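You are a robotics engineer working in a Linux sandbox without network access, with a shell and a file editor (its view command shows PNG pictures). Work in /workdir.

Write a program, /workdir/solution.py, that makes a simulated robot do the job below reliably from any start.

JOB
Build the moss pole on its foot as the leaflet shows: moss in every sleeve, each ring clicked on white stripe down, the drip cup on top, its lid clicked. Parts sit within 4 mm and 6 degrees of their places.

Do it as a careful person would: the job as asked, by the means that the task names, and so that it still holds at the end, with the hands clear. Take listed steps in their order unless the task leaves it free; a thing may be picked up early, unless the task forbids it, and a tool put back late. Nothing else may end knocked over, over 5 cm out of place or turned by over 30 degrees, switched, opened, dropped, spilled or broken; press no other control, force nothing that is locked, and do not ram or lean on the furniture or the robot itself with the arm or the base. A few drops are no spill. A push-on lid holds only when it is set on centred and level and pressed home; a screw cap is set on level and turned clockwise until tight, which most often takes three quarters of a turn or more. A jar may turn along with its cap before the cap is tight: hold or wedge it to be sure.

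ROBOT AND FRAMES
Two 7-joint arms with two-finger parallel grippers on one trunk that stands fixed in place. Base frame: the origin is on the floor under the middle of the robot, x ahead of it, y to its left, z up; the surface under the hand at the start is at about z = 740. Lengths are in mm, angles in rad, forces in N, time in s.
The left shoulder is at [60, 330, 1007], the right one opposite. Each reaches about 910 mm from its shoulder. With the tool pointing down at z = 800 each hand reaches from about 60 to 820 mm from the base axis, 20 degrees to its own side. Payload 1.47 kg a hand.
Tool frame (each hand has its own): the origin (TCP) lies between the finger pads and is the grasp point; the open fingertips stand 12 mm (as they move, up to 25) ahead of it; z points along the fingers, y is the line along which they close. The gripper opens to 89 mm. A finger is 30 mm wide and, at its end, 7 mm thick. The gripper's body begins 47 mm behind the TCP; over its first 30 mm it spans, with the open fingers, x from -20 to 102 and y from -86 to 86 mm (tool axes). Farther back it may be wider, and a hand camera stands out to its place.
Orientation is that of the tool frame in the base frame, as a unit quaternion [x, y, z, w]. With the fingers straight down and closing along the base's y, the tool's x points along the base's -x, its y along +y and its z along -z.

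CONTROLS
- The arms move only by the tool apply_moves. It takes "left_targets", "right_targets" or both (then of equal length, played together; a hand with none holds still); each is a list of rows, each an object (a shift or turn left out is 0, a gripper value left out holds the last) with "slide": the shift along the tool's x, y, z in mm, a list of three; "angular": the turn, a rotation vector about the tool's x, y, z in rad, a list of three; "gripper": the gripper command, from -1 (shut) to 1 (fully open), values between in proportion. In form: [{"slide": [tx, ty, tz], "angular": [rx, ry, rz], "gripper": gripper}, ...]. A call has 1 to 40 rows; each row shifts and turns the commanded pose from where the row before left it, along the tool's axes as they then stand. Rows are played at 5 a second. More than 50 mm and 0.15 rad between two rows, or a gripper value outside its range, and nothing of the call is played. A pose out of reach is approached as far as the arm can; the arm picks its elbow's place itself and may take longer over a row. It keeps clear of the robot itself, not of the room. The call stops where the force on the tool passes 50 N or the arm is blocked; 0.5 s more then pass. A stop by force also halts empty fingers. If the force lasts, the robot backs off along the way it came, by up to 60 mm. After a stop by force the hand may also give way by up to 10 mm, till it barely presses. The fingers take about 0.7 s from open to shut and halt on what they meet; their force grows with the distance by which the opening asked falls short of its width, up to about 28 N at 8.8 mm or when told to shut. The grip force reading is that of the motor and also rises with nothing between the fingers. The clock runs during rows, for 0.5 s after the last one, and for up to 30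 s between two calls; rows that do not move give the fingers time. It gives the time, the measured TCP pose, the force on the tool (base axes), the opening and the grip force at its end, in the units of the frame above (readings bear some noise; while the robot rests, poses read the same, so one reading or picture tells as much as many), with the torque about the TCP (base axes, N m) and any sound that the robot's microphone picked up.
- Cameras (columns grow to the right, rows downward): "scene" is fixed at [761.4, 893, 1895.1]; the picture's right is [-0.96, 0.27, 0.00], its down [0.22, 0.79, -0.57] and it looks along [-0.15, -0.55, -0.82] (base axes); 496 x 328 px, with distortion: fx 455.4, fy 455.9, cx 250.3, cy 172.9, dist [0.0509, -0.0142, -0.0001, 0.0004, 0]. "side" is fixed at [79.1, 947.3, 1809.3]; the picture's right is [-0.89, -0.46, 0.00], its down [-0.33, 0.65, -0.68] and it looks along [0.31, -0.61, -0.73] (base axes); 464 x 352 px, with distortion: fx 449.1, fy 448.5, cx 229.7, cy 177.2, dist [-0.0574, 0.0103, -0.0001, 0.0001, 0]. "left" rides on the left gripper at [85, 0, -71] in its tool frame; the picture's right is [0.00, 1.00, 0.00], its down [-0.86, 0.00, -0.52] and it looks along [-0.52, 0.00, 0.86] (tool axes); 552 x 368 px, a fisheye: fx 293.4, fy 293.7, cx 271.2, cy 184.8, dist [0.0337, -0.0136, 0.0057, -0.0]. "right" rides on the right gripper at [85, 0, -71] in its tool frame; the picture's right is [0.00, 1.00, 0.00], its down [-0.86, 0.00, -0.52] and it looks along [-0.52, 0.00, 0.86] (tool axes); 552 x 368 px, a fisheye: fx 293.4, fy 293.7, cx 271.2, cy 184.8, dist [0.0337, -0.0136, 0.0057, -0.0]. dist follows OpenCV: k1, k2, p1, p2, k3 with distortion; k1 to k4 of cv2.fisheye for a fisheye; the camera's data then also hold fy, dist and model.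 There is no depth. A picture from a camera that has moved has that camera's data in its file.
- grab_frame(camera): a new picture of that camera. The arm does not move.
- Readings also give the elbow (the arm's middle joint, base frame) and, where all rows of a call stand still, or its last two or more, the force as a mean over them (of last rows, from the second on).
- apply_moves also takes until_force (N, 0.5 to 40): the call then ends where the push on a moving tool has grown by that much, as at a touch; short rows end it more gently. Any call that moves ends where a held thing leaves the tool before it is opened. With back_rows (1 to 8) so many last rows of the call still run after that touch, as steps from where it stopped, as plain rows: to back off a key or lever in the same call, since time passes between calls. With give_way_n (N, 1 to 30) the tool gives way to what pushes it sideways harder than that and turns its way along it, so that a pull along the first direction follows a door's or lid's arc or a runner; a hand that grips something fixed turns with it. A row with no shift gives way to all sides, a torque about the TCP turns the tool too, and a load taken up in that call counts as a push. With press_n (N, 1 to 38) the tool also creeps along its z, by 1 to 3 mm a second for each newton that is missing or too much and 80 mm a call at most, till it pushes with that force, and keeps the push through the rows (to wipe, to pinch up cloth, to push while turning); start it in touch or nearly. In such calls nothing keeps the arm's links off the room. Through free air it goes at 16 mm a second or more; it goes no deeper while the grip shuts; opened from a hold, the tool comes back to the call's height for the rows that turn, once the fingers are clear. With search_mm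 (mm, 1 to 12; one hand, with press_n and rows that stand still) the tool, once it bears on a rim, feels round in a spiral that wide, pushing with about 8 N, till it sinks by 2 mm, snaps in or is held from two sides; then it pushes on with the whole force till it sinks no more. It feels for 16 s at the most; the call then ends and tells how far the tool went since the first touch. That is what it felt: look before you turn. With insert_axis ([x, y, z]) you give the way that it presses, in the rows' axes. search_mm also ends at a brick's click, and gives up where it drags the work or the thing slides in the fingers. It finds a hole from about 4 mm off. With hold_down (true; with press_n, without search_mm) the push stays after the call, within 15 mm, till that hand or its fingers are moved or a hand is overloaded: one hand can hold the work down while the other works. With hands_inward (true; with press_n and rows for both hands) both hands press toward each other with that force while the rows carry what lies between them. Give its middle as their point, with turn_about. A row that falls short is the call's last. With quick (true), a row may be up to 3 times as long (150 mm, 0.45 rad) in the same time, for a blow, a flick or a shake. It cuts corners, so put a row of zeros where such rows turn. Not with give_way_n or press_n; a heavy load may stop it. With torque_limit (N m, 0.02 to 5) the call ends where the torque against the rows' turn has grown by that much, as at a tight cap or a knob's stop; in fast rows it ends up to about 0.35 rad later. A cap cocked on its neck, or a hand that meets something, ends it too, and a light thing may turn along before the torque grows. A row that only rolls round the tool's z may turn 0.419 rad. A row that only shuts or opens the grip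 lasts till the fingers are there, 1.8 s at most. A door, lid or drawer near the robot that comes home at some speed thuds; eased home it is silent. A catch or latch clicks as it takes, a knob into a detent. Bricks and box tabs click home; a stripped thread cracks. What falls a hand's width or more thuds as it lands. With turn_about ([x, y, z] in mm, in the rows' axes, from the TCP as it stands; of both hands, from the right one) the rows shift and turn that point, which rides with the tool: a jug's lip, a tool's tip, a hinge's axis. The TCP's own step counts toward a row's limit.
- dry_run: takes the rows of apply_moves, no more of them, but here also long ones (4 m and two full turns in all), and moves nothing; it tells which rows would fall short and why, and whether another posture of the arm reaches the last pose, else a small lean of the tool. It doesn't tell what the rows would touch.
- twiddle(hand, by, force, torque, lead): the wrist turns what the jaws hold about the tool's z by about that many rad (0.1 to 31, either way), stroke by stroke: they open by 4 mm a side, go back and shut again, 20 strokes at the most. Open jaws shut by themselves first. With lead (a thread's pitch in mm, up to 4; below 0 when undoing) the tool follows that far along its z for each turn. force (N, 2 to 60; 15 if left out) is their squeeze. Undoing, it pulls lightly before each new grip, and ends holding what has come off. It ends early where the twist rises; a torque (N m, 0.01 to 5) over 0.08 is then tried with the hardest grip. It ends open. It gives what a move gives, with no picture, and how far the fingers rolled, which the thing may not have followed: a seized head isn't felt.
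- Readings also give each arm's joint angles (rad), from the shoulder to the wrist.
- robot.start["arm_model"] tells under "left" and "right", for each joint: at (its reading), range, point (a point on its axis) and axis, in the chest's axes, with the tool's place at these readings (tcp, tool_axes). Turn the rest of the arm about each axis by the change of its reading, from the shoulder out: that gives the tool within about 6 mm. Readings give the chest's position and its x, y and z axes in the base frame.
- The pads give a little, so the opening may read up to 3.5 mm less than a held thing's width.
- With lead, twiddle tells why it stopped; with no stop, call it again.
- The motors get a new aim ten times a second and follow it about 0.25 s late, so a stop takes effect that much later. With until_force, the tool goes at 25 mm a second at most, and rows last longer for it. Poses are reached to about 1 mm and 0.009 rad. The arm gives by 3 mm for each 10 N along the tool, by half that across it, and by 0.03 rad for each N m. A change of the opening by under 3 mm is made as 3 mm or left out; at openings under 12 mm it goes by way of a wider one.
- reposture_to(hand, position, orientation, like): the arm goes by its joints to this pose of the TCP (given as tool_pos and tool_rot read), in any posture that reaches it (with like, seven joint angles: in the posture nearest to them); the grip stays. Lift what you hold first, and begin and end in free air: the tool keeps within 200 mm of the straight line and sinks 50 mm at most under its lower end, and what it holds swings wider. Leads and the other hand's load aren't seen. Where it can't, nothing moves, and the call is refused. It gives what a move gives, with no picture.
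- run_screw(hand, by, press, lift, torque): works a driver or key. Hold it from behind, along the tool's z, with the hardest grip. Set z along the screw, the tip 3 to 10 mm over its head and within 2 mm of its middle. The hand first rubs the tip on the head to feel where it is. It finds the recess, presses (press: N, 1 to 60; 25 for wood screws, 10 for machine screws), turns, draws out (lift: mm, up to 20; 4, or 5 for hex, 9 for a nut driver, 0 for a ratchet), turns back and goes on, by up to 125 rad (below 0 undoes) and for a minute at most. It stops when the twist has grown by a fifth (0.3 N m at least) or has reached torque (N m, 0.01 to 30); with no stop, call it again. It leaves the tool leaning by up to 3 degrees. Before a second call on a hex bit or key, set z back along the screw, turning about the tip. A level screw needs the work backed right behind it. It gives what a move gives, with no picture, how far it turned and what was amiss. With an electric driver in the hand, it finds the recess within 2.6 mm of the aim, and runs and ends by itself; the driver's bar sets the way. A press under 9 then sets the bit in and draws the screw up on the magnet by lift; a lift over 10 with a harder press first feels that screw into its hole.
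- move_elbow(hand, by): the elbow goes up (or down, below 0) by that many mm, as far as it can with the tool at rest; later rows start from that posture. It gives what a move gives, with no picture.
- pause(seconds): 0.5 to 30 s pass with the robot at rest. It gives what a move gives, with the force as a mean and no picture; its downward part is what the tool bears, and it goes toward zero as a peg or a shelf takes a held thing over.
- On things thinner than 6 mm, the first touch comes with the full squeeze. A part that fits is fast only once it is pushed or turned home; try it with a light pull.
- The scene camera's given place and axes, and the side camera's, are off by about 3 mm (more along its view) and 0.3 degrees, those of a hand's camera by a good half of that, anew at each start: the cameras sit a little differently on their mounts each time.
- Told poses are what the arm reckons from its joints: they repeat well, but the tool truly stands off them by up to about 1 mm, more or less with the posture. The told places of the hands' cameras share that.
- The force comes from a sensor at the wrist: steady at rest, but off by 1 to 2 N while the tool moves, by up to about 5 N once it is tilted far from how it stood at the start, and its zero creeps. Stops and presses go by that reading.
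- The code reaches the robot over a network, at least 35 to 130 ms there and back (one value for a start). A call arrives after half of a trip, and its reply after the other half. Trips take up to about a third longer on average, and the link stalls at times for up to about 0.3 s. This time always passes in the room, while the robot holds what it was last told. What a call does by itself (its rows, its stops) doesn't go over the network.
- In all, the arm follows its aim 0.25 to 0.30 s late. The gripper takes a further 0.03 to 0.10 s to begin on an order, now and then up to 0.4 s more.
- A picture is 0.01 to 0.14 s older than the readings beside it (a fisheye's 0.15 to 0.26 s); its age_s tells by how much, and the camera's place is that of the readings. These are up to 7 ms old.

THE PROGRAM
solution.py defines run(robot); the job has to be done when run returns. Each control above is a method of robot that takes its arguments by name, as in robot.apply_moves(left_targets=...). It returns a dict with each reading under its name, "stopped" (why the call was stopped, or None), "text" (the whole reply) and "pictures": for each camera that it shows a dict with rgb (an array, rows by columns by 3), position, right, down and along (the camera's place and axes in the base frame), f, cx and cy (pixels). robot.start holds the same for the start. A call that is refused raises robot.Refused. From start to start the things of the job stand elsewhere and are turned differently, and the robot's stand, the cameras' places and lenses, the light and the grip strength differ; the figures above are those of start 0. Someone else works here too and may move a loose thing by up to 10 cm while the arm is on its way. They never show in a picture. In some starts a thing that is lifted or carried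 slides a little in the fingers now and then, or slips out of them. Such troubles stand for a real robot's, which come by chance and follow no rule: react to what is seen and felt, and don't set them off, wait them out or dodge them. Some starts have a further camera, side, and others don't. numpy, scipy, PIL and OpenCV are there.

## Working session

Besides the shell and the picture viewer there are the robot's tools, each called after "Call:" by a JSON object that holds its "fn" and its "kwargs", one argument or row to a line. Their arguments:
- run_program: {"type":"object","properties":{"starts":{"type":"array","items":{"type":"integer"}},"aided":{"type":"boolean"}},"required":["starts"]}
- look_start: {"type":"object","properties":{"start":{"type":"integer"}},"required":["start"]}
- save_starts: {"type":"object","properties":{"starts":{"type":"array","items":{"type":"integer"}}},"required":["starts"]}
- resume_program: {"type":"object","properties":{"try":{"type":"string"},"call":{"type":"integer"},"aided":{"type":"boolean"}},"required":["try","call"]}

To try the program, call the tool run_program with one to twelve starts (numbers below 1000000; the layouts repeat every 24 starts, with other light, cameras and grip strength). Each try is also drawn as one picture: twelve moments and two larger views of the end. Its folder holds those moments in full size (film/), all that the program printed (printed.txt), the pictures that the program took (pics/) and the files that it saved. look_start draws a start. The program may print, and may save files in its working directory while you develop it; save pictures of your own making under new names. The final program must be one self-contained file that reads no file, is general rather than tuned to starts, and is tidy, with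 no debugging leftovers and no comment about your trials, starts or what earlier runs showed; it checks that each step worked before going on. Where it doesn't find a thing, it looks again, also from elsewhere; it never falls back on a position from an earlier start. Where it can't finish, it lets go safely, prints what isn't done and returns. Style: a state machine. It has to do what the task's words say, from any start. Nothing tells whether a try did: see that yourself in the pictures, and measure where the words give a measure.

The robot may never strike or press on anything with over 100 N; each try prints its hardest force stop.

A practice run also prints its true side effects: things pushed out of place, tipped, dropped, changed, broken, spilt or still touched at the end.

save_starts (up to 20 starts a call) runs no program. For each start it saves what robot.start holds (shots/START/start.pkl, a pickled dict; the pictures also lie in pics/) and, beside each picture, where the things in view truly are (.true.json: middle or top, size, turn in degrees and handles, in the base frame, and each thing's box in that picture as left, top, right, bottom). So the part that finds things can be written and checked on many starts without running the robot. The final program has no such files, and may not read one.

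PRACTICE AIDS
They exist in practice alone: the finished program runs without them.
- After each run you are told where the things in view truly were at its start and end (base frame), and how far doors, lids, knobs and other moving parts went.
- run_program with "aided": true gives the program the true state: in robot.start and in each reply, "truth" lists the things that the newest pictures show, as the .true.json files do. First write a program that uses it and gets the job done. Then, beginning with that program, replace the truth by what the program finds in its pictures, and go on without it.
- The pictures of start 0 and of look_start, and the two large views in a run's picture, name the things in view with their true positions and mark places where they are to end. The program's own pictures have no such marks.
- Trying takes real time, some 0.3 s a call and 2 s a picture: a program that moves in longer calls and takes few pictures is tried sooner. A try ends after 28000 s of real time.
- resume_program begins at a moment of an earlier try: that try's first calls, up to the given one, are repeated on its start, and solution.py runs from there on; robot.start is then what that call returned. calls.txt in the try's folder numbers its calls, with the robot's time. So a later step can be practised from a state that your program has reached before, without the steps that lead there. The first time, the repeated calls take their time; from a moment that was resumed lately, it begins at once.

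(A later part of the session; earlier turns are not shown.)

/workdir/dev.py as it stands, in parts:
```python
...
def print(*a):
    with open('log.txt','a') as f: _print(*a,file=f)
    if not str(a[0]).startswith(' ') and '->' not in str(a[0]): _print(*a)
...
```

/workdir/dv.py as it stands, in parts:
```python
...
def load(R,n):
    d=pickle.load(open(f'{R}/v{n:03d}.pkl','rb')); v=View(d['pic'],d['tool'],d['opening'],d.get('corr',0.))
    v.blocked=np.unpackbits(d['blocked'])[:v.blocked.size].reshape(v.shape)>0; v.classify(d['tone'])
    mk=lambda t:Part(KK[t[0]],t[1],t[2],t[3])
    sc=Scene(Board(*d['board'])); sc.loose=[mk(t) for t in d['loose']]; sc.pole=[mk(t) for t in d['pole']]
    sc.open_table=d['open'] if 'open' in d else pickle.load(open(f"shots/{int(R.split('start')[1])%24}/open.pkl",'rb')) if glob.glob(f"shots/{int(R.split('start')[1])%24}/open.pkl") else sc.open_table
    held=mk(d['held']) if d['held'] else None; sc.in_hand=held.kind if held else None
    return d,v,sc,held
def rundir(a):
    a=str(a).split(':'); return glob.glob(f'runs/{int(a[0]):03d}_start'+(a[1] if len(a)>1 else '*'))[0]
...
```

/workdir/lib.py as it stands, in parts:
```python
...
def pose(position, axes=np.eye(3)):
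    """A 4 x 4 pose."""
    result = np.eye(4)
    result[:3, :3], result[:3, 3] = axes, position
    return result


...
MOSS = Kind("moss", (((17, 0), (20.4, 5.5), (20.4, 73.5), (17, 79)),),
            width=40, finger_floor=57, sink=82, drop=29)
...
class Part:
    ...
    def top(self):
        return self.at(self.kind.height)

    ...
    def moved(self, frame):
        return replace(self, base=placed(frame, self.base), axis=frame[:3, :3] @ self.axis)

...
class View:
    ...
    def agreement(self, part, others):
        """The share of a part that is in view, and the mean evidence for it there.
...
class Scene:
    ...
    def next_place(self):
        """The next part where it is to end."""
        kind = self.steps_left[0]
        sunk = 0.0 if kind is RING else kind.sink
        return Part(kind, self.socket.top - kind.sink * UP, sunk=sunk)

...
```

```bash
cd /workdir && sed -n 9,18p runs/022_start42/log.txt | cut -c1-190; cat > t_x.py <<'EOF'
from dv import *
for n in (12,13):
    d,v,sc,held=load(rundir('22:42'),n); p=replace(sc.next_place(),sunk=MOSS.height-4)
    print(d['corr'],p.top.round(1),v.agreement(p,sc.loose),[t['centre'] for t in d['truth'] if t['centre'][2]>800])
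    for dz in (-6,-3,0,3): print('  ',dz,[round(float(v.agreement(p.moved(pose([dx,dy,dz])),sc.loose)[1]),2) for dx,dy in ((0,0),(4,0),(-4,0),(0,4),(0,-4))])
EOF
OMP_NUM_THREADS=1 python t_x.py
```

```text
  70.1 v7 seat->CHECK cpu0.0  at[515.3, -175.4, 839.4] snapped=False
  73.4 v8 check->CHOOSE cpu0.1 sleeve[515.0, -175.4, 804.9]/1 q0.88
  78.4 v8 choose->APPROACH cpu3.1 left moss[609.7, 179.0, 788.5]/0 relay=False cost9.7 z[0.0, 0.0, -1.0] q[-0.4, 0.5, 0.8, 1.7, -0.4, 1.1, 0.8]
  82.8 v9 approach->GRASP cpu0.1 moss[608.3, 178.9, 788.5]/0
  87.7 v10 grasp->CARRY cpu0.1 moss[607.8, 178.7, 788.4]/1 q0.90 held[-0.7, 0.0, 80.4] tilt0.5 w40.3 c-1.7
  89.3 v10 carry->AIM cpu0.1 
  92.0 v11 aim->SEAT cpu0.1  held[-1.2, -0.9, 80.8] tilt0.5 w40.3 c-1.7 qh0.92 n6 rim[517.9, -172.5, 846.0] qs0.32 seat[517.6, -173.4, 844.8]
 100.3 v11 seat->CHECK cpu0.0  at[516.1, -175.3, 874.1] snapped=False
Step 2: the moss is not seen in its place.
 106.4 v13 check->SURVEY cpu0.1 
-1.6841747254155734 [ 517.9 -172.5  843. ] (np.float64(1.029271130358316), np.float64(0.03519736842105266)) [[509.0, -180.0, 806.0], [509.0, -182.0, 806.0], [843.0, -228.0, 873.0]]
   -6 [0.01, -0.08, 0.14, -0.07, 0.08]
   -3 [0.02, -0.08, 0.16, -0.07, 0.09]
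   0 [0.04, -0.09, 0.17, -0.07, 0.11]
   3 [0.04, -0.08, 0.17, -0.08, 0.13]
-1.6841747254155734 [ 517.9 -172.5  843. ] (np.float64(1.0315113671602731), np.float64(0.13721174004192876)) [[509.0, -180.0, 806.0], [509.0, -182.0, 806.0], [843.0, -228.0, 873.0]]
   -6 [0.13, 0.05, 0.24, 0.04, 0.22]
   -3 [0.13, 0.05, 0.26, 0.04, 0.23]
   0 [0.14, 0.04, 0.26, 0.04, 0.23]
   3 [0.14, 0.03, 0.26, 0.02, 0.23]
```

```bash
cd /workdir && ls && wc -l src/* && cat build.sh mk.sh && cat src/00_head* src/a_geom* src/a2_parts*
```

```text
base.py
build.sh
colstat.py
dev.py
dev2.py
dev3.py
dv.py
ed.py
exp.py
hdr.py
lay.py
lg.sh
lg2.sh
lib.py
lib0.py
mk.sh
pics
rect.py
runs
shots
show.py
slides.py
solution.py
src
start0
t_app.py
t_balls.py
t_bias.py
t_close.py
t_cup.py
t_d3.py
t_det.py
t_fall.py
t_ik.py
t_margin.py
t_mis.py
t_moss.py
t_open.py
t_over.py
t_plan.py
t_pole.py
t_ref.py
t_ref2.py
t_ring.py
t_s3.py
t_sock.py
t_survey.py
t_tone.py
t_x.py
tv.py
v
   24 src/00_head.py
  173 src/a2_parts.py
   63 src/a_geom.py
   89 src/b_arm.py
  318 src/c_vision.py
  270 src/d_scene.py
   97 src/e_hand.py
  377 src/f_plan.py
  403 src/g_build.py
 1814 total
cd /workdir; cat src/00_head.py src/a_geom.py <(echo; echo) src/a2_parts.py $(ls src/[c-d]_*.py) src/b_arm.py $(ls src/[e-z]_*.py 2>/dev/null) > lib.py
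cd /workdir; bash build.sh; if [ "$1" = final ]; then cp lib.py solution.py; else cat lib.py dev.py > solution.py; fi; python -c "import solution" && wc -l solution.py
"""Builds the moss pole on its foot: three times sleeve, moss and ring, then the cup and its lid.

The hand cameras find the parts by their colours and outlines. A model of the arms chooses a hand,
a grasp and a way that keep clear of everything else. A state machine takes each part through
fetching, aiming, seating and checking, and goes back a step wherever a check fails.
Lengths are in mm, angles in rad, forces in N.
"""

from dataclasses import dataclass, field, replace
from enum import Enum, auto
from itertools import islice, product

import cv2
import numpy as np
from scipy.spatial.transform import Rotation

HANDS = ("left", "right")
TABLE_Z = 740.0
BOARD_Z = 749.0
BOARD_SIZE = (320.0, 840.0)
FULL_OPENING = 89.0
LEVER = 250.0  # mm of error that count as much as one rad


# --------------------------------------------------------------------------------------------
# Geometry
# --------------------------------------------------------------------------------------------

UP = np.array([0.0, 0.0, 1.0])


def unit(v):
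    v = np.asarray(v, float)
    return v / np.maximum(np.linalg.norm(v, axis=-1, keepdims=True), 1e-12)


def turn(axis, angle):
    """The rotation matrix for a turn about a unit axis."""
    return Rotation.from_rotvec(np.asarray(axis, float) * angle).as_matrix()


def turn_onto(a, b):
    """The smallest rotation that takes the direction a to the direction b."""
    normal = np.cross(a, b)
    if np.linalg.norm(normal) < 1e-9:
        normal = across(a)[0]
    return turn(unit(normal), angle_between(a, b))


def angle_between(a, b):
    return float(np.arctan2(np.linalg.norm(np.cross(a, b)), np.dot(a, b)))


def across(axis):
    """Two unit vectors square to an axis and to each other; the first is level."""
    first = unit(np.cross(UP, axis) if abs(axis[2]) < 0.9999 else np.cross(axis, [1.0, 0.0, 0.0]))
    return first, np.cross(axis, first)


def level_directions(angles):
    return np.column_stack([np.cos(angles), np.sin(angles), np.zeros(len(angles))])


def circle(count):
    """So many level directions, all round."""
    return level_directions(np.linspace(0, 2 * np.pi, count, endpoint=False))


def pose(position, axes=np.eye(3)):
    """A 4 x 4 pose."""
    result = np.eye(4)
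    result[:3, :3], result[:3, 3] = axes, position
    return result


def shifted(tool, shift):
    return pose(tool[:3, 3] + shift, tool[:3, :3])


def placed(frame, points):
    """Points given in a frame, as seen from outside it."""
    return points @ frame[:3, :3].T + frame[:3, 3]


def pointing_down(yaw=0.0, pitch=0.0):
    """Tool axes with the fingers down; the camera looks along the yaw, farther with more pitch."""
    return turn(UP, yaw) @ turn([0, -1, 0], pitch) @ np.diag([-1.0, 1.0, -1.0])
# --------------------------------------------------------------------------------------------
# The kit
# --------------------------------------------------------------------------------------------

@dataclass(frozen=True)
class Kind:
    """A round part of the kit. Heights count from its bottom."""

    name: str
    pieces: tuple  # convex solids of revolution, each a list of (radius, height)
    width: float = 0.0  # across the place where it is held from above
    finger_floor: float = 0.0  # the fingers stay above this when it goes onto the pole
    sink: float = 0.0  # how far its bottom goes below the rim that takes it
    drop: float = 0.0  # it is let go so far above its place
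    clicks: bool = False
    lying_lean: float = np.pi / 2  # of its axis when it has fallen over

    @property
    def radius(self):
        return max(r for piece in self.pieces for r, _ in piece)

    @property
    def height(self):
        return max(z for piece in self.pieces for _, z in piece)

    @property
    def waist(self):
        """The middle of its widest piece, where it is held from the side."""
        widest = max(self.pieces, key=max)
        return (widest[0][1] + widest[-1][1]) / 2


FOOT = Kind("foot", (((62, 0), (62, 9)), ((28, 9), (28, 28))))
SLEEVE = Kind("sleeve", (((24, 0), (24, 85)),), width=48, finger_floor=55, sink=16)
MOSS = Kind("moss", (((17, 0), (20.4, 5.5), (20.4, 73.5), (17, 79)),),
            width=40, finger_floor=57, sink=82, drop=29)
RING = Kind("ring", (((28, 0), (28, 29)),), width=56, finger_floor=4, sink=10, clicks=True)
CUP = Kind("cup", (((23.5, 0), (24, 18)), ((24, 18), (27, 22), (27, 50))),
           width=54, finger_floor=23, sink=16, lying_lean=1.42)
LID = Kind("lid", (((23, 0), (23, 7)), ((28, 7), (28, 10), (9, 14)), ((9, 14), (9, 27))),
           width=18, finger_floor=15, sink=7, clicks=True, lying_lean=2.41)
STEPS = (SLEEVE, MOSS, RING) * 3 + (CUP, LID)
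STRIPE_TOP = 8.0  # a ring is white up to here
RING_SHELF = (10.0, 13.0)  # the heights of the lower and upper face of its shelf
RING_HOLE = 10.0  # the radius of the hole in that
CUP_MOUTH = 24.0  # the inner radius of the cup's rim


@dataclass(eq=False)
class Part:
    """A part and its pose: the middle of its bottom and the direction to its top."""

    kind: Kind
    base: np.ndarray
    axis: np.ndarray = field(default_factory=UP.copy)
    sunk: float = 0.0  # so much of it is hidden in the part below

    @property
    def frame(self):
        return pose(self.base, np.column_stack([*across(self.axis), self.axis]))

    @property
    def middle(self):
        return self.at(self.kind.height / 2)

    @property
    def top(self):
        return self.at(self.kind.height)

    @property
    def lean(self):
        return angle_between(self.axis, UP)

    @property
    def heading(self):
        return np.arctan2(self.axis[1], self.axis[0])

    @property
    def lying(self):
        return 0.45 < self.lean < np.pi - 0.45

    @property
    def lowest(self):
        """The height of its lowest point."""
        return min(self.at(z)[2] - r * np.sin(self.lean) for piece in self.kind.pieces for r, z in piece)

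    def at(self, height):
        return self.base + height * self.axis

    def is_near(self, other, aside, above, turned):
        off = self.middle - other.middle
        return (np.hypot(off[0], off[1]) < aside and abs(off[2]) < above
                and angle_between(self.axis, other.axis) < turned)

    def centred(self, middle, axis):
        """The same part with its middle and axis elsewhere."""
        return replace(self, base=middle - axis * self.kind.height / 2, axis=axis)

    def moved(self, frame):
        return replace(self, base=placed(frame, self.base), axis=frame[:3, :3] @ self.axis)

    def flipped(self):
        return self.centred(self.middle, -self.axis)

    def laid(self, heading):
        """The same part fallen over, with its top towards a heading."""
        lean = self.kind.lying_lean
        return self.centred(self.middle, turn(UP, heading) @ [np.sin(lean), 0.0, np.cos(lean)])

    def resting(self, level):
        """The same part, raised or lowered until it touches that level."""
        return replace(self, base=self.base + (level - self.lowest) * UP)

    def hulls(self, pieces=None):
        """For each convex piece, points whose hull it is."""
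        outward, frame = circle(24), self.frame
        return [placed(frame, np.vstack([r * outward + z * UP for r, z in piece]))
                for piece in pieces or self.kind.pieces]

    def coloured_pieces(self, eye):
        """The pieces that show the part's own colour to this eye."""
        floor = self.sunk
        if self.kind is RING and (eye - self.base) @ self.axis > 0:
            floor = STRIPE_TOP
        return [[(r, max(z, floor)) for r, z in piece]
                for piece in self.kind.pieces if piece[-1][1] > floor]

    def distance(self, points):
        """How far points are from the part, which counts as solid."""
        along = (points - self.base) @ self.axis
        off = np.sqrt(np.maximum(np.sum((points - self.base) ** 2, -1) - along ** 2, 0))
        nearest = np.inf
        for piece in self.kind.pieces:
            side = off - max(r for r, _ in piece)
            end = np.maximum(piece[0][1] - along, along - piece[-1][1])
            outside = np.hypot(np.maximum(side, 0), np.maximum(end, 0))
            nearest = np.minimum(nearest, outside + np.minimum(np.maximum(side, end), 0))
        return nearest


def fingertip(opening):
    """How far the fingertips stand ahead of the TCP; they swing forward as they close."""
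    return np.sqrt(55.0 ** 2 - (opening / 2 - 9.0) ** 2) - 30.5


@dataclass
class Board:
    """The kit board: its middle and the directions across it (away from the robot) and along it."""

    middle: np.ndarray
    axes: np.ndarray

    def excess(self, points):
        """How far points are past its edges, across it and along it; negative over the board."""
        return np.abs((points[..., :2] - self.middle) @ self.axes) - np.array(BOARD_SIZE) / 2

    def outside(self, points):
        return self.excess(points).max(-1)

    def outward(self, point):
        """The way out over the edge that is nearest to a point."""
        axis = self.axes[:, np.argmax(self.excess(point))]
        return np.append(axis * np.sign((point[:2] - self.middle) @ axis), 0.0)

    def beyond(self, points):
        """How far points are past its far edge, where the leaflet stands."""
        return (points[..., :2] - self.middle) @ self.axes[:, 0] - BOARD_SIZE[0] / 2

    def level(self, points):
        """The height of whatever is under the points, board or table."""
        return np.where(self.outside(points) < 0, BOARD_Z, TABLE_Z)
```

```bash
cd /workdir && cat src/c_vision*
```

```text
# --------------------------------------------------------------------------------------------
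# Seeing
# --------------------------------------------------------------------------------------------

def ramp(value, zero, one):
    return np.clip((value - zero) / (one - zero), 0.0, 1.0)


def box(xs, ys, zs):
    return np.array([(x, y, z) for x in xs for y in ys for z in zs], float)


def gripper_hulls(opening):
    """Convex pieces of the gripper that its own camera sees, in the tool frame."""
    tip, hulls = fingertip(opening), [box((-22, 22), (-55, -20, 20, 55), (-42, -50))]
    for side in (-1, 1):
        pad = opening / 2 + np.array([0.0, 7.0, 13.0, 30.0])
        hulls.append(box((-15, 15), side * pad[:2], tip - np.array([0, 20, 42])))
        hulls.append(box((-10, 10), side * pad[1:3], tip - np.array([8, 42])))
        hulls.append(np.vstack([box((-15, 15), side * (pad[0] + [2, 19]), [tip - 40]),
                                box((-15, 15), side * (pad[0] + [-12, 36]), [tip - 62])]))
    return hulls


class View:
    """One picture of a hand camera, with its geometry and the colours of the kit marked."""

    def __init__(self, picture, tool, opening, correction=0.0):
        self.correction = correction  # of the camera's told place, along the tool
        self.eye = picture["position"] + correction * tool[:3, 2]
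        self.axes = np.column_stack([picture["right"], picture["down"], picture["along"]])
        self.focal = np.array([picture["f"], picture.get("fy", picture["f"])])
        self.centre = np.array([picture["cx"], picture["cy"]]) - 0.5
        self.bend = np.append(picture["dist"][3::-1], 1.0)
        self.light = ((np.asarray(picture["rgb"], np.float32)[..., :3] / 255 + 0.055) / 1.055) ** 2.4
        self.shape = self.light.shape[:2]
        red, green, blue = cv2.split(np.log(cv2.GaussianBlur(self.light, (0, 0), 0.7) + 0.002))
        self.tones = np.dstack([red - green, blue - green, green])
        self.blocked = self.mask([placed(tool, hull) for hull in gripper_hulls(opening)], grow=4)
        self.hints, self.marks, self.evidence = {}, {}, {}
        self.pale = self.wood = self.wood_hue = None

    def project(self, points):
        local = (points - self.eye) @ self.axes
        off = np.maximum(np.hypot(local[..., 0], local[..., 1]), 1e-9)
        angle = np.minimum(np.arctan2(off, local[..., 2]), 1.5)
        radius = angle * np.polyval(self.bend, angle ** 2)
        return self.centre + self.focal * local[..., :2] * (radius / off)[..., None]

    def rays(self, pixels):
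        flat = (pixels - self.centre) / self.focal
        radius = np.maximum(np.linalg.norm(flat, axis=-1, keepdims=True), 1e-9)
        angles = np.linspace(0, 1.5, 151)
        angle = np.interp(radius, angles * np.polyval(self.bend, angles ** 2), angles)
        return np.concatenate([flat / radius * np.sin(angle), np.cos(angle)], -1) @ self.axes.T

    @staticmethod
    def sample(image, pixels, beyond=0.0):
        """Values of an image at a two-dimensional array of pixels."""
        return cv2.remap(np.asarray(image, np.float32), pixels.astype(np.float32), None,
                         cv2.INTER_LINEAR, borderValue=(beyond,) * 4)

    def polygon(self, hull):
        return cv2.convexHull(self.project(hull).astype(np.float32))

    def mask(self, hulls, grow=0):
        image = np.zeros(self.shape, np.uint8)
        for hull in hulls:
            if np.max(unit(hull - self.eye) @ self.axes[:, 2]) > 0.4:
                cv2.fillConvexPoly(image, np.round(self.polygon(hull) * 16).astype(np.int32), 1, shift=4)
        return cv2.dilate(image, np.ones((2 * grow + 1,) * 2, np.uint8)) > 0

    def parts_mask(self, parts, grow=0):
        return self.mask([hull for part in parts for hull in part.hulls()], grow)

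    def block_balls(self, centres, radii):
        """Marks what is hidden behind these balls."""
        outward = circle(12)[:, :2]
        self.blocked |= self.mask([centre + radius * outward @ across(unit(centre - self.eye))
                                   for centre, radius in zip(centres, radii)])

    def ground(self, height):
        """Where every fourth pixel of every fourth row looks at a level plane."""
        rows, columns = (np.arange(0, size, 4) for size in self.shape)
        rays = self.rays(np.dstack(np.meshgrid(columns, rows)))
        return self.eye + rays * (height - self.eye[2]) / np.minimum(rays[..., 2:], -0.05)

    def block_solid(self, distance):
        """Marks what is hidden behind a thing on the table, given by the distance from it."""
        heights = np.arange(TABLE_Z + 10, min(self.eye[2], TABLE_Z + 280), 30)
        hit = np.any([distance(self.ground(height)) < 0 for height in heights], axis=0)
        self.blocked |= cv2.resize(hit.astype(np.uint8), self.shape[::-1]) > 0

    def board_tone(self, board, parts):
        """The colour of the board in this picture, or None where too little of it is seen."""
        covered = self.blocked | self.parts_mask(parts)
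        tones = self.tones[::4, ::4][(board.outside(self.ground(BOARD_Z)) < -8) & ~covered[::4, ::4]]
        if len(tones) < 200:
            return None
        return np.median(tones[tones[:, 2] >= np.percentile(tones[:, 2], 60)], axis=0)

    def classify(self, board_tone):
        """Sorts the pixels by how their colour differs from the board's.

        For each kind of part, a hint falls off at its outline, a mark says that a pixel has its
        colour, and the evidence is 1 on it, -1 on bare wood and near 0 on other things.
        """
        red, blue, light = cv2.split(self.tones - board_tone.astype(np.float32))
        warm, green = 0.54 * red - 0.84 * blue, -0.84 * red - 0.54 * blue
        lit, plain = ramp(light, -4.4, -3.6), ramp(green, 0.35, 0.2)
        self.hints = {
            FOOT: ramp(warm, 0.0, -0.3) * plain * ramp(light, -3.2, -2.4),
            SLEEVE: ramp(light, -1.2, -2.8) * (1 - ramp(green, 0.3, 0.6) * lit),
            MOSS: ramp(green, 0.04, 0.3) * ramp(red, -0.4, -0.2) * ramp(blue, -0.1, -0.3) * lit,
            RING: ramp(red, 0.0, -0.28) * ramp(green, 0.1, 0.35) * ramp(blue, 0.7, 0.4),
            CUP: ramp(warm, 0.25, -0.3) * plain * ramp(light, -2.6, -1.6),
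            LID: ramp(blue, 0.35, 0.75) * ramp(red, -0.35, -0.75),
        }
        self.marks = {kind: hint > 0.5 for kind, hint in self.hints.items()}
        self.marks[FOOT] &= light < -0.45
        self.marks[RING] &= ramp(red, -0.2, -0.65) * ramp(green, 0.25, 0.6) > 0.5
        self.marks[CUP] = self.hints[CUP] > 0.6
        self.pale = (np.abs(green) < 0.14) & (np.abs(warm - 0.05) < 0.17) & (light > -0.7)
        self.wood = (np.abs(green) < 0.14) & (warm > -0.08) & (light > -2.0)
        self.wood_hue = ramp(warm, -0.1, 0.1) * ramp(light, -3.6, -2.8)
        gap = int(10 * self.focal[0] / max(self.eye[2] - BOARD_Z - 50, 100)) | 1
        brush = cv2.getStructuringElement(cv2.MORPH_ELLIPSE, (gap, gap))
        for kind, mark in self.marks.items():
            filled = cv2.morphologyEx((mark & ~self.blocked).astype(np.uint8), cv2.MORPH_CLOSE, brush)
            outlines = cv2.findContours(filled, cv2.RETR_EXTERNAL, cv2.CHAIN_APPROX_SIMPLE)[0]
            cv2.drawContours(filled, outlines, -1, 1, cv2.FILLED)
            against = np.where(self.wood & ((warm > 0.3) | (kind is not CUP)), -1.0, -0.3)
            self.evidence[kind] = np.where(filled > 0, 1.0, against)

    def hidden(self, part, others):
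        """Where the robot or a nearer part covers the picture."""
        reach = np.linalg.norm(part.middle - self.eye)
        nearer = [other for other in others if np.linalg.norm(other.middle - self.eye) < reach]
        return self.blocked | self.parts_mask(nearer, grow=2)

    def agreement(self, part, others):
        """The share of a part that is in view, and the mean evidence for it there.

        A glancing look counts for nothing.
        """
        hulls = part.hulls(part.coloured_pieces(self.eye))
        seen = self.mask(hulls) & ~self.hidden(part, others)
        if seen.sum() < 40 or unit(self.eye - part.middle)[2] < 0.4:
            return 0.0, 0.0
        whole = cv2.contourArea(self.polygon(np.vstack(hulls)))
        return seen.sum() / whole, self.evidence[part.kind][seen].mean()

    def unexplained(self, part, others):
        """The share of a part's picture that has its colour and lies on none of the others."""
        own, taken = self.parts_mask([part]), self.parts_mask(others)
        return np.sum(own & ~taken & ~self.blocked & (self.evidence[part.kind] > 0)) / max(own.sum(), 40)

    def coloured_share(self, part, others):
        """How much of a sleeve's floor, or of a ring's upper wall, has the part's colour."""
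        outward = circle(36) @ part.frame[:3, :3].T
        if part.kind is SLEEVE:
            points = np.vstack([part.at(1) + radius * outward for radius in (6, 10, 14, 18)])
            facing = np.full(len(points), abs(unit(self.eye - part.base) @ part.axis))
            colour = 1 - self.wood_hue
        else:
            points = part.at(part.kind.height - STRIPE_TOP / 2 - 0.5) + part.kind.radius * outward
            facing = np.sum(unit(self.eye - points) * outward, axis=1)
            colour = self.marks[RING]
        if np.sum(facing > 0.32) < 4:
            return None
        pixels = self.project(points[facing > 0.32])[None]
        seen = self.sample(self.hidden(part, others), pixels, beyond=1.0) < 0.1
        return self.sample(colour, pixels)[seen].mean() if seen.mean() > 0.5 else None

    def find_edges(self, hint, pixels, normals, reach):
        """Looks along the normals for where a hint ends. Returns the offsets and the contrasts."""
        offsets = np.arange(-reach - 4.0, reach + 4.1, 0.5)
        line = pixels[:, None] + offsets[:, None] * normals[:, None]
        beside = normals[:, None, ::-1] * [1, -1]
        hints = sum(self.sample(hint, line + k * beside) for k in (-1.5, 0, 1.5)) / 3
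        colours = sum(self.sample(self.light, line + k * beside) for k in (-1.5, 0, 1.5)) / 3

        def fall(values):
            smooth = cv2.blur(values, (4, 1))
            return smooth[:, 4:-12] - smooth[:, 13:-3]

        contrast, rows = fall(hints), np.arange(len(pixels))
        best = np.argmax(contrast * (1 - 0.4 * (offsets[8:-8] / reach) ** 2), axis=1)
        change = np.einsum("nsc,nc->ns", colours, unit(fall(colours)[rows, best]))
        slope = change[:, :-2] - change[:, 2:]
        near = best[:, None] + 7 + np.arange(-4, 5)
        peak = near[rows, np.argmax(slope[rows[:, None], near], axis=1)]
        before, at, after = (slope[rows, peak + k] for k in (-1, 0, 1))
        fine = np.clip(0.5 * (after - before) / np.maximum(2 * at - before - after, 1e-6), -1, 1)
        return offsets[peak + 1] + 0.5 * fine, contrast[rows, best]

    def image_normals(self, points, tangents, outwards):
        pixels = self.project(points)
        normals = unit((self.project(points + 0.1 * tangents) - pixels)[:, ::-1] * [1, -1])
        facing = np.sum((self.project(points + 0.1 * outwards) - pixels) * normals, axis=1)
        return pixels, normals * np.sign(facing)[:, None]

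    def outline(self, part, hidden):
        """The visible edges of a part, in groups: points, pixels, outward normals and their hint."""
        frame, pieces = part.frame, part.coloured_pieces(self.eye)
        eye = (self.eye - part.base) @ frame[:3, :3]
        masks = [self.mask([hull]) for hull in part.hulls(pieces)] if len(pieces) > 1 else []
        edges = [(rim_of(np.array(piece, float), eye), self.hints[part.kind], masks[:k] + masks[k + 1:])
                 for k, piece in enumerate(pieces)]
        if part.kind is RING:
            edges.append((ring_hole(eye), self.hints[RING], []))
        if part.kind is CUP and eye[2] > CUP.height + 10:
            edges.append((hole_edge(CUP_MOUTH, CUP.height), self.tones[..., 2] / 3, []))
        for (points, tangents, outwards), hint, own in edges:
            shown = (points[:, 2] > part.sunk + 1) | (part.sunk == 0)
            if shown.any():
                points = placed(frame, points[shown])
                directions = [direction[shown] @ frame[:3, :3].T for direction in (tangents, outwards)]
                pixels, normals = self.image_normals(points, *directions)
                covered = np.any([hidden] + own, axis=0)
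                free = self.sample(covered, (pixels + 2 * normals)[None], beyond=1.0)[0] < 0.1
                if free.sum() > 2:
                    yield points[free], pixels[free], normals[free], hint


def hole_edge(radius, height):
    """Points, tangents and inward directions along the edge of a round hole."""
    outward = circle(44)
    return np.array([radius * outward + height * UP, np.cross(UP, outward), -outward])


def ring_hole(eye):
    """The near edge of the hole in a ring's shelf, as far as the ring's wall lets it be seen."""
    shelf, rim = (RING_SHELF[1], RING.height) if eye[2] > RING.height / 2 else (RING_SHELF[0], 0.0)
    points, _, inward = edge = hole_edge(RING_HOLE, shelf)
    at_rim = points + (eye - points) * (rim - shelf) / (eye[2] - shelf + 1e-6)
    return edge[:, (inward @ eye < 0) & (np.hypot(at_rim[:, 0], at_rim[:, 1]) < 23)]


def rim_of(profile, eye):
    """Points, tangents and outward directions where a convex round solid turns away from the eye."""
    azimuth, off = np.arctan2(eye[1], eye[0]), max(np.hypot(eye[0], eye[1]), 1e-6)
    slants = unit(np.diff(profile, axis=0))
    normals = np.vstack([[0, -1], slants[:, ::-1] * [1, -1], [0, 1]])
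    anchors = np.vstack([profile[0], profile])
    points, tangents = [], []
    for index, (radius, height) in enumerate(profile):
        angles = np.linspace(0, 2 * np.pi, int(2 * radius) + 4, endpoint=False)
        facing = [normals[k, 0] * (off * np.cos(angles) - anchors[k, 0])
                  + normals[k, 1] * (eye[2] - anchors[k, 1]) > 0 for k in (index, index + 1)]
        angles = angles[facing[0] != facing[1]] + azimuth
        points.append(radius * level_directions(angles) + height * UP)
        tangents.append(level_directions(angles + np.pi / 2))
    for low, high, normal in zip(profile[:-1], profile[1:], normals[1:]):
        cosine = (low[0] - normal[1] * (eye[2] - low[1]) / normal[0]) / off
        if abs(cosine) < 1:
            count = int(np.linalg.norm(high - low) / 3) + 1
            shares = (np.arange(count)[:, None] + 0.5) / count
            for angle in azimuth + np.arccos(cosine) * np.array([-1, 1]):
                first, last = (np.array([r * np.cos(angle), r * np.sin(angle), z]) for r, z in (low, high))
                points.append(first + shares * (last - first))
                tangents.append(np.tile(unit(last - first), (count, 1)))
    points, tangents = np.vstack(points), np.vstack(tangents)
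    outwards = unit(np.cross(tangents, points - eye))
    away = np.sum(outwards * (points - profile[:, 1].mean() * UP), axis=1, keepdims=True)
    return points, tangents, outwards * np.sign(away)


def robust_step(slopes, offsets, usable, scale, prior_slopes, prior_offsets):
    """A least-squares step towards the edges that were found, paying little heed to strays."""
    step = np.zeros(slopes.shape[1])
    for _ in range(5):
        weights = usable / (1 + ((offsets - slopes @ step) / scale) ** 2) ** 2 / (2 * scale) ** 2
        step = np.linalg.solve(slopes.T @ (weights[:, None] * slopes) + prior_slopes.T @ prior_slopes,
                               slopes.T @ (weights * offsets) + prior_slopes.T @ prior_offsets)
    return step


def least_contrast(kind):
    return 0.07 if kind is CUP else 0.25


def fit(part, views, others=(), slack=(20, 20, 3, 0.3), reaches=(12, 7, 4, 3, 3)):
    """Moves a part until its outline lies on the edges in the views.

    The slack tells how far off it may be: in x, y and z, and in the direction of its axis; a lying
    part may swing round more. Several views never quite agree, so each may shift by a few pixels too.
    Returns the part and the share of its visible outline that has an edge.
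    """
    alike = [other for other in others if other.kind is part.kind]
    hidden = [view.hidden(part, others) | view.parts_mask(alike, grow=2) for view in views]
    start, shifts = part, np.zeros((len(views), 2))
    stiffness = 1 / np.concatenate([slack[:3], [slack[3] + 0.4 * part.lying, slack[3]],
                                    np.full(shifts.size, 1.0 if len(views) > 1 else 0.01)])
    for reach in reaches:
        sideways = np.array(across(part.axis))
        rows = []
        for index, (view, covered) in enumerate(zip(views, hidden)):
            for points, pixels, normals, hint in view.outline(part, covered):
                offsets, contrast = view.find_edges(hint, pixels + shifts[index], normals, reach)
                moves = list(np.eye(3)) + [np.cross(np.cross(part.axis, side), points - part.middle)
                                           for side in sideways]
                slopes = [np.sum((view.project(points + 0.01 * move) - pixels) * normals, 1) / 0.01
                          for move in moves]
                slopes += [normals * (other == index) for other in range(len(views))]
                rows.append(np.column_stack(slopes + [offsets, contrast > least_contrast(part.kind)]))
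        if not rows:
            return start, 0.0
        rows = np.vstack(rows)
        slopes, offsets, usable = rows[:, :-2], rows[:, -2], rows[:, -1]
        back = np.concatenate([start.middle - part.middle, sideways @ start.axis, -shifts.ravel()])
        step = robust_step(slopes, offsets, usable, reach / 3, np.diag(stiffness), stiffness * back)
        part = part.centred(part.middle + step[:3], unit(part.axis + step[3:5] @ sideways))
        shifts += step[5:].reshape(-1, 2)
    matched = usable * ramp(np.abs(offsets - slopes @ step), 2.4, 0.6)
    return part, float(matched.sum() / max(len(rows), 25))
```

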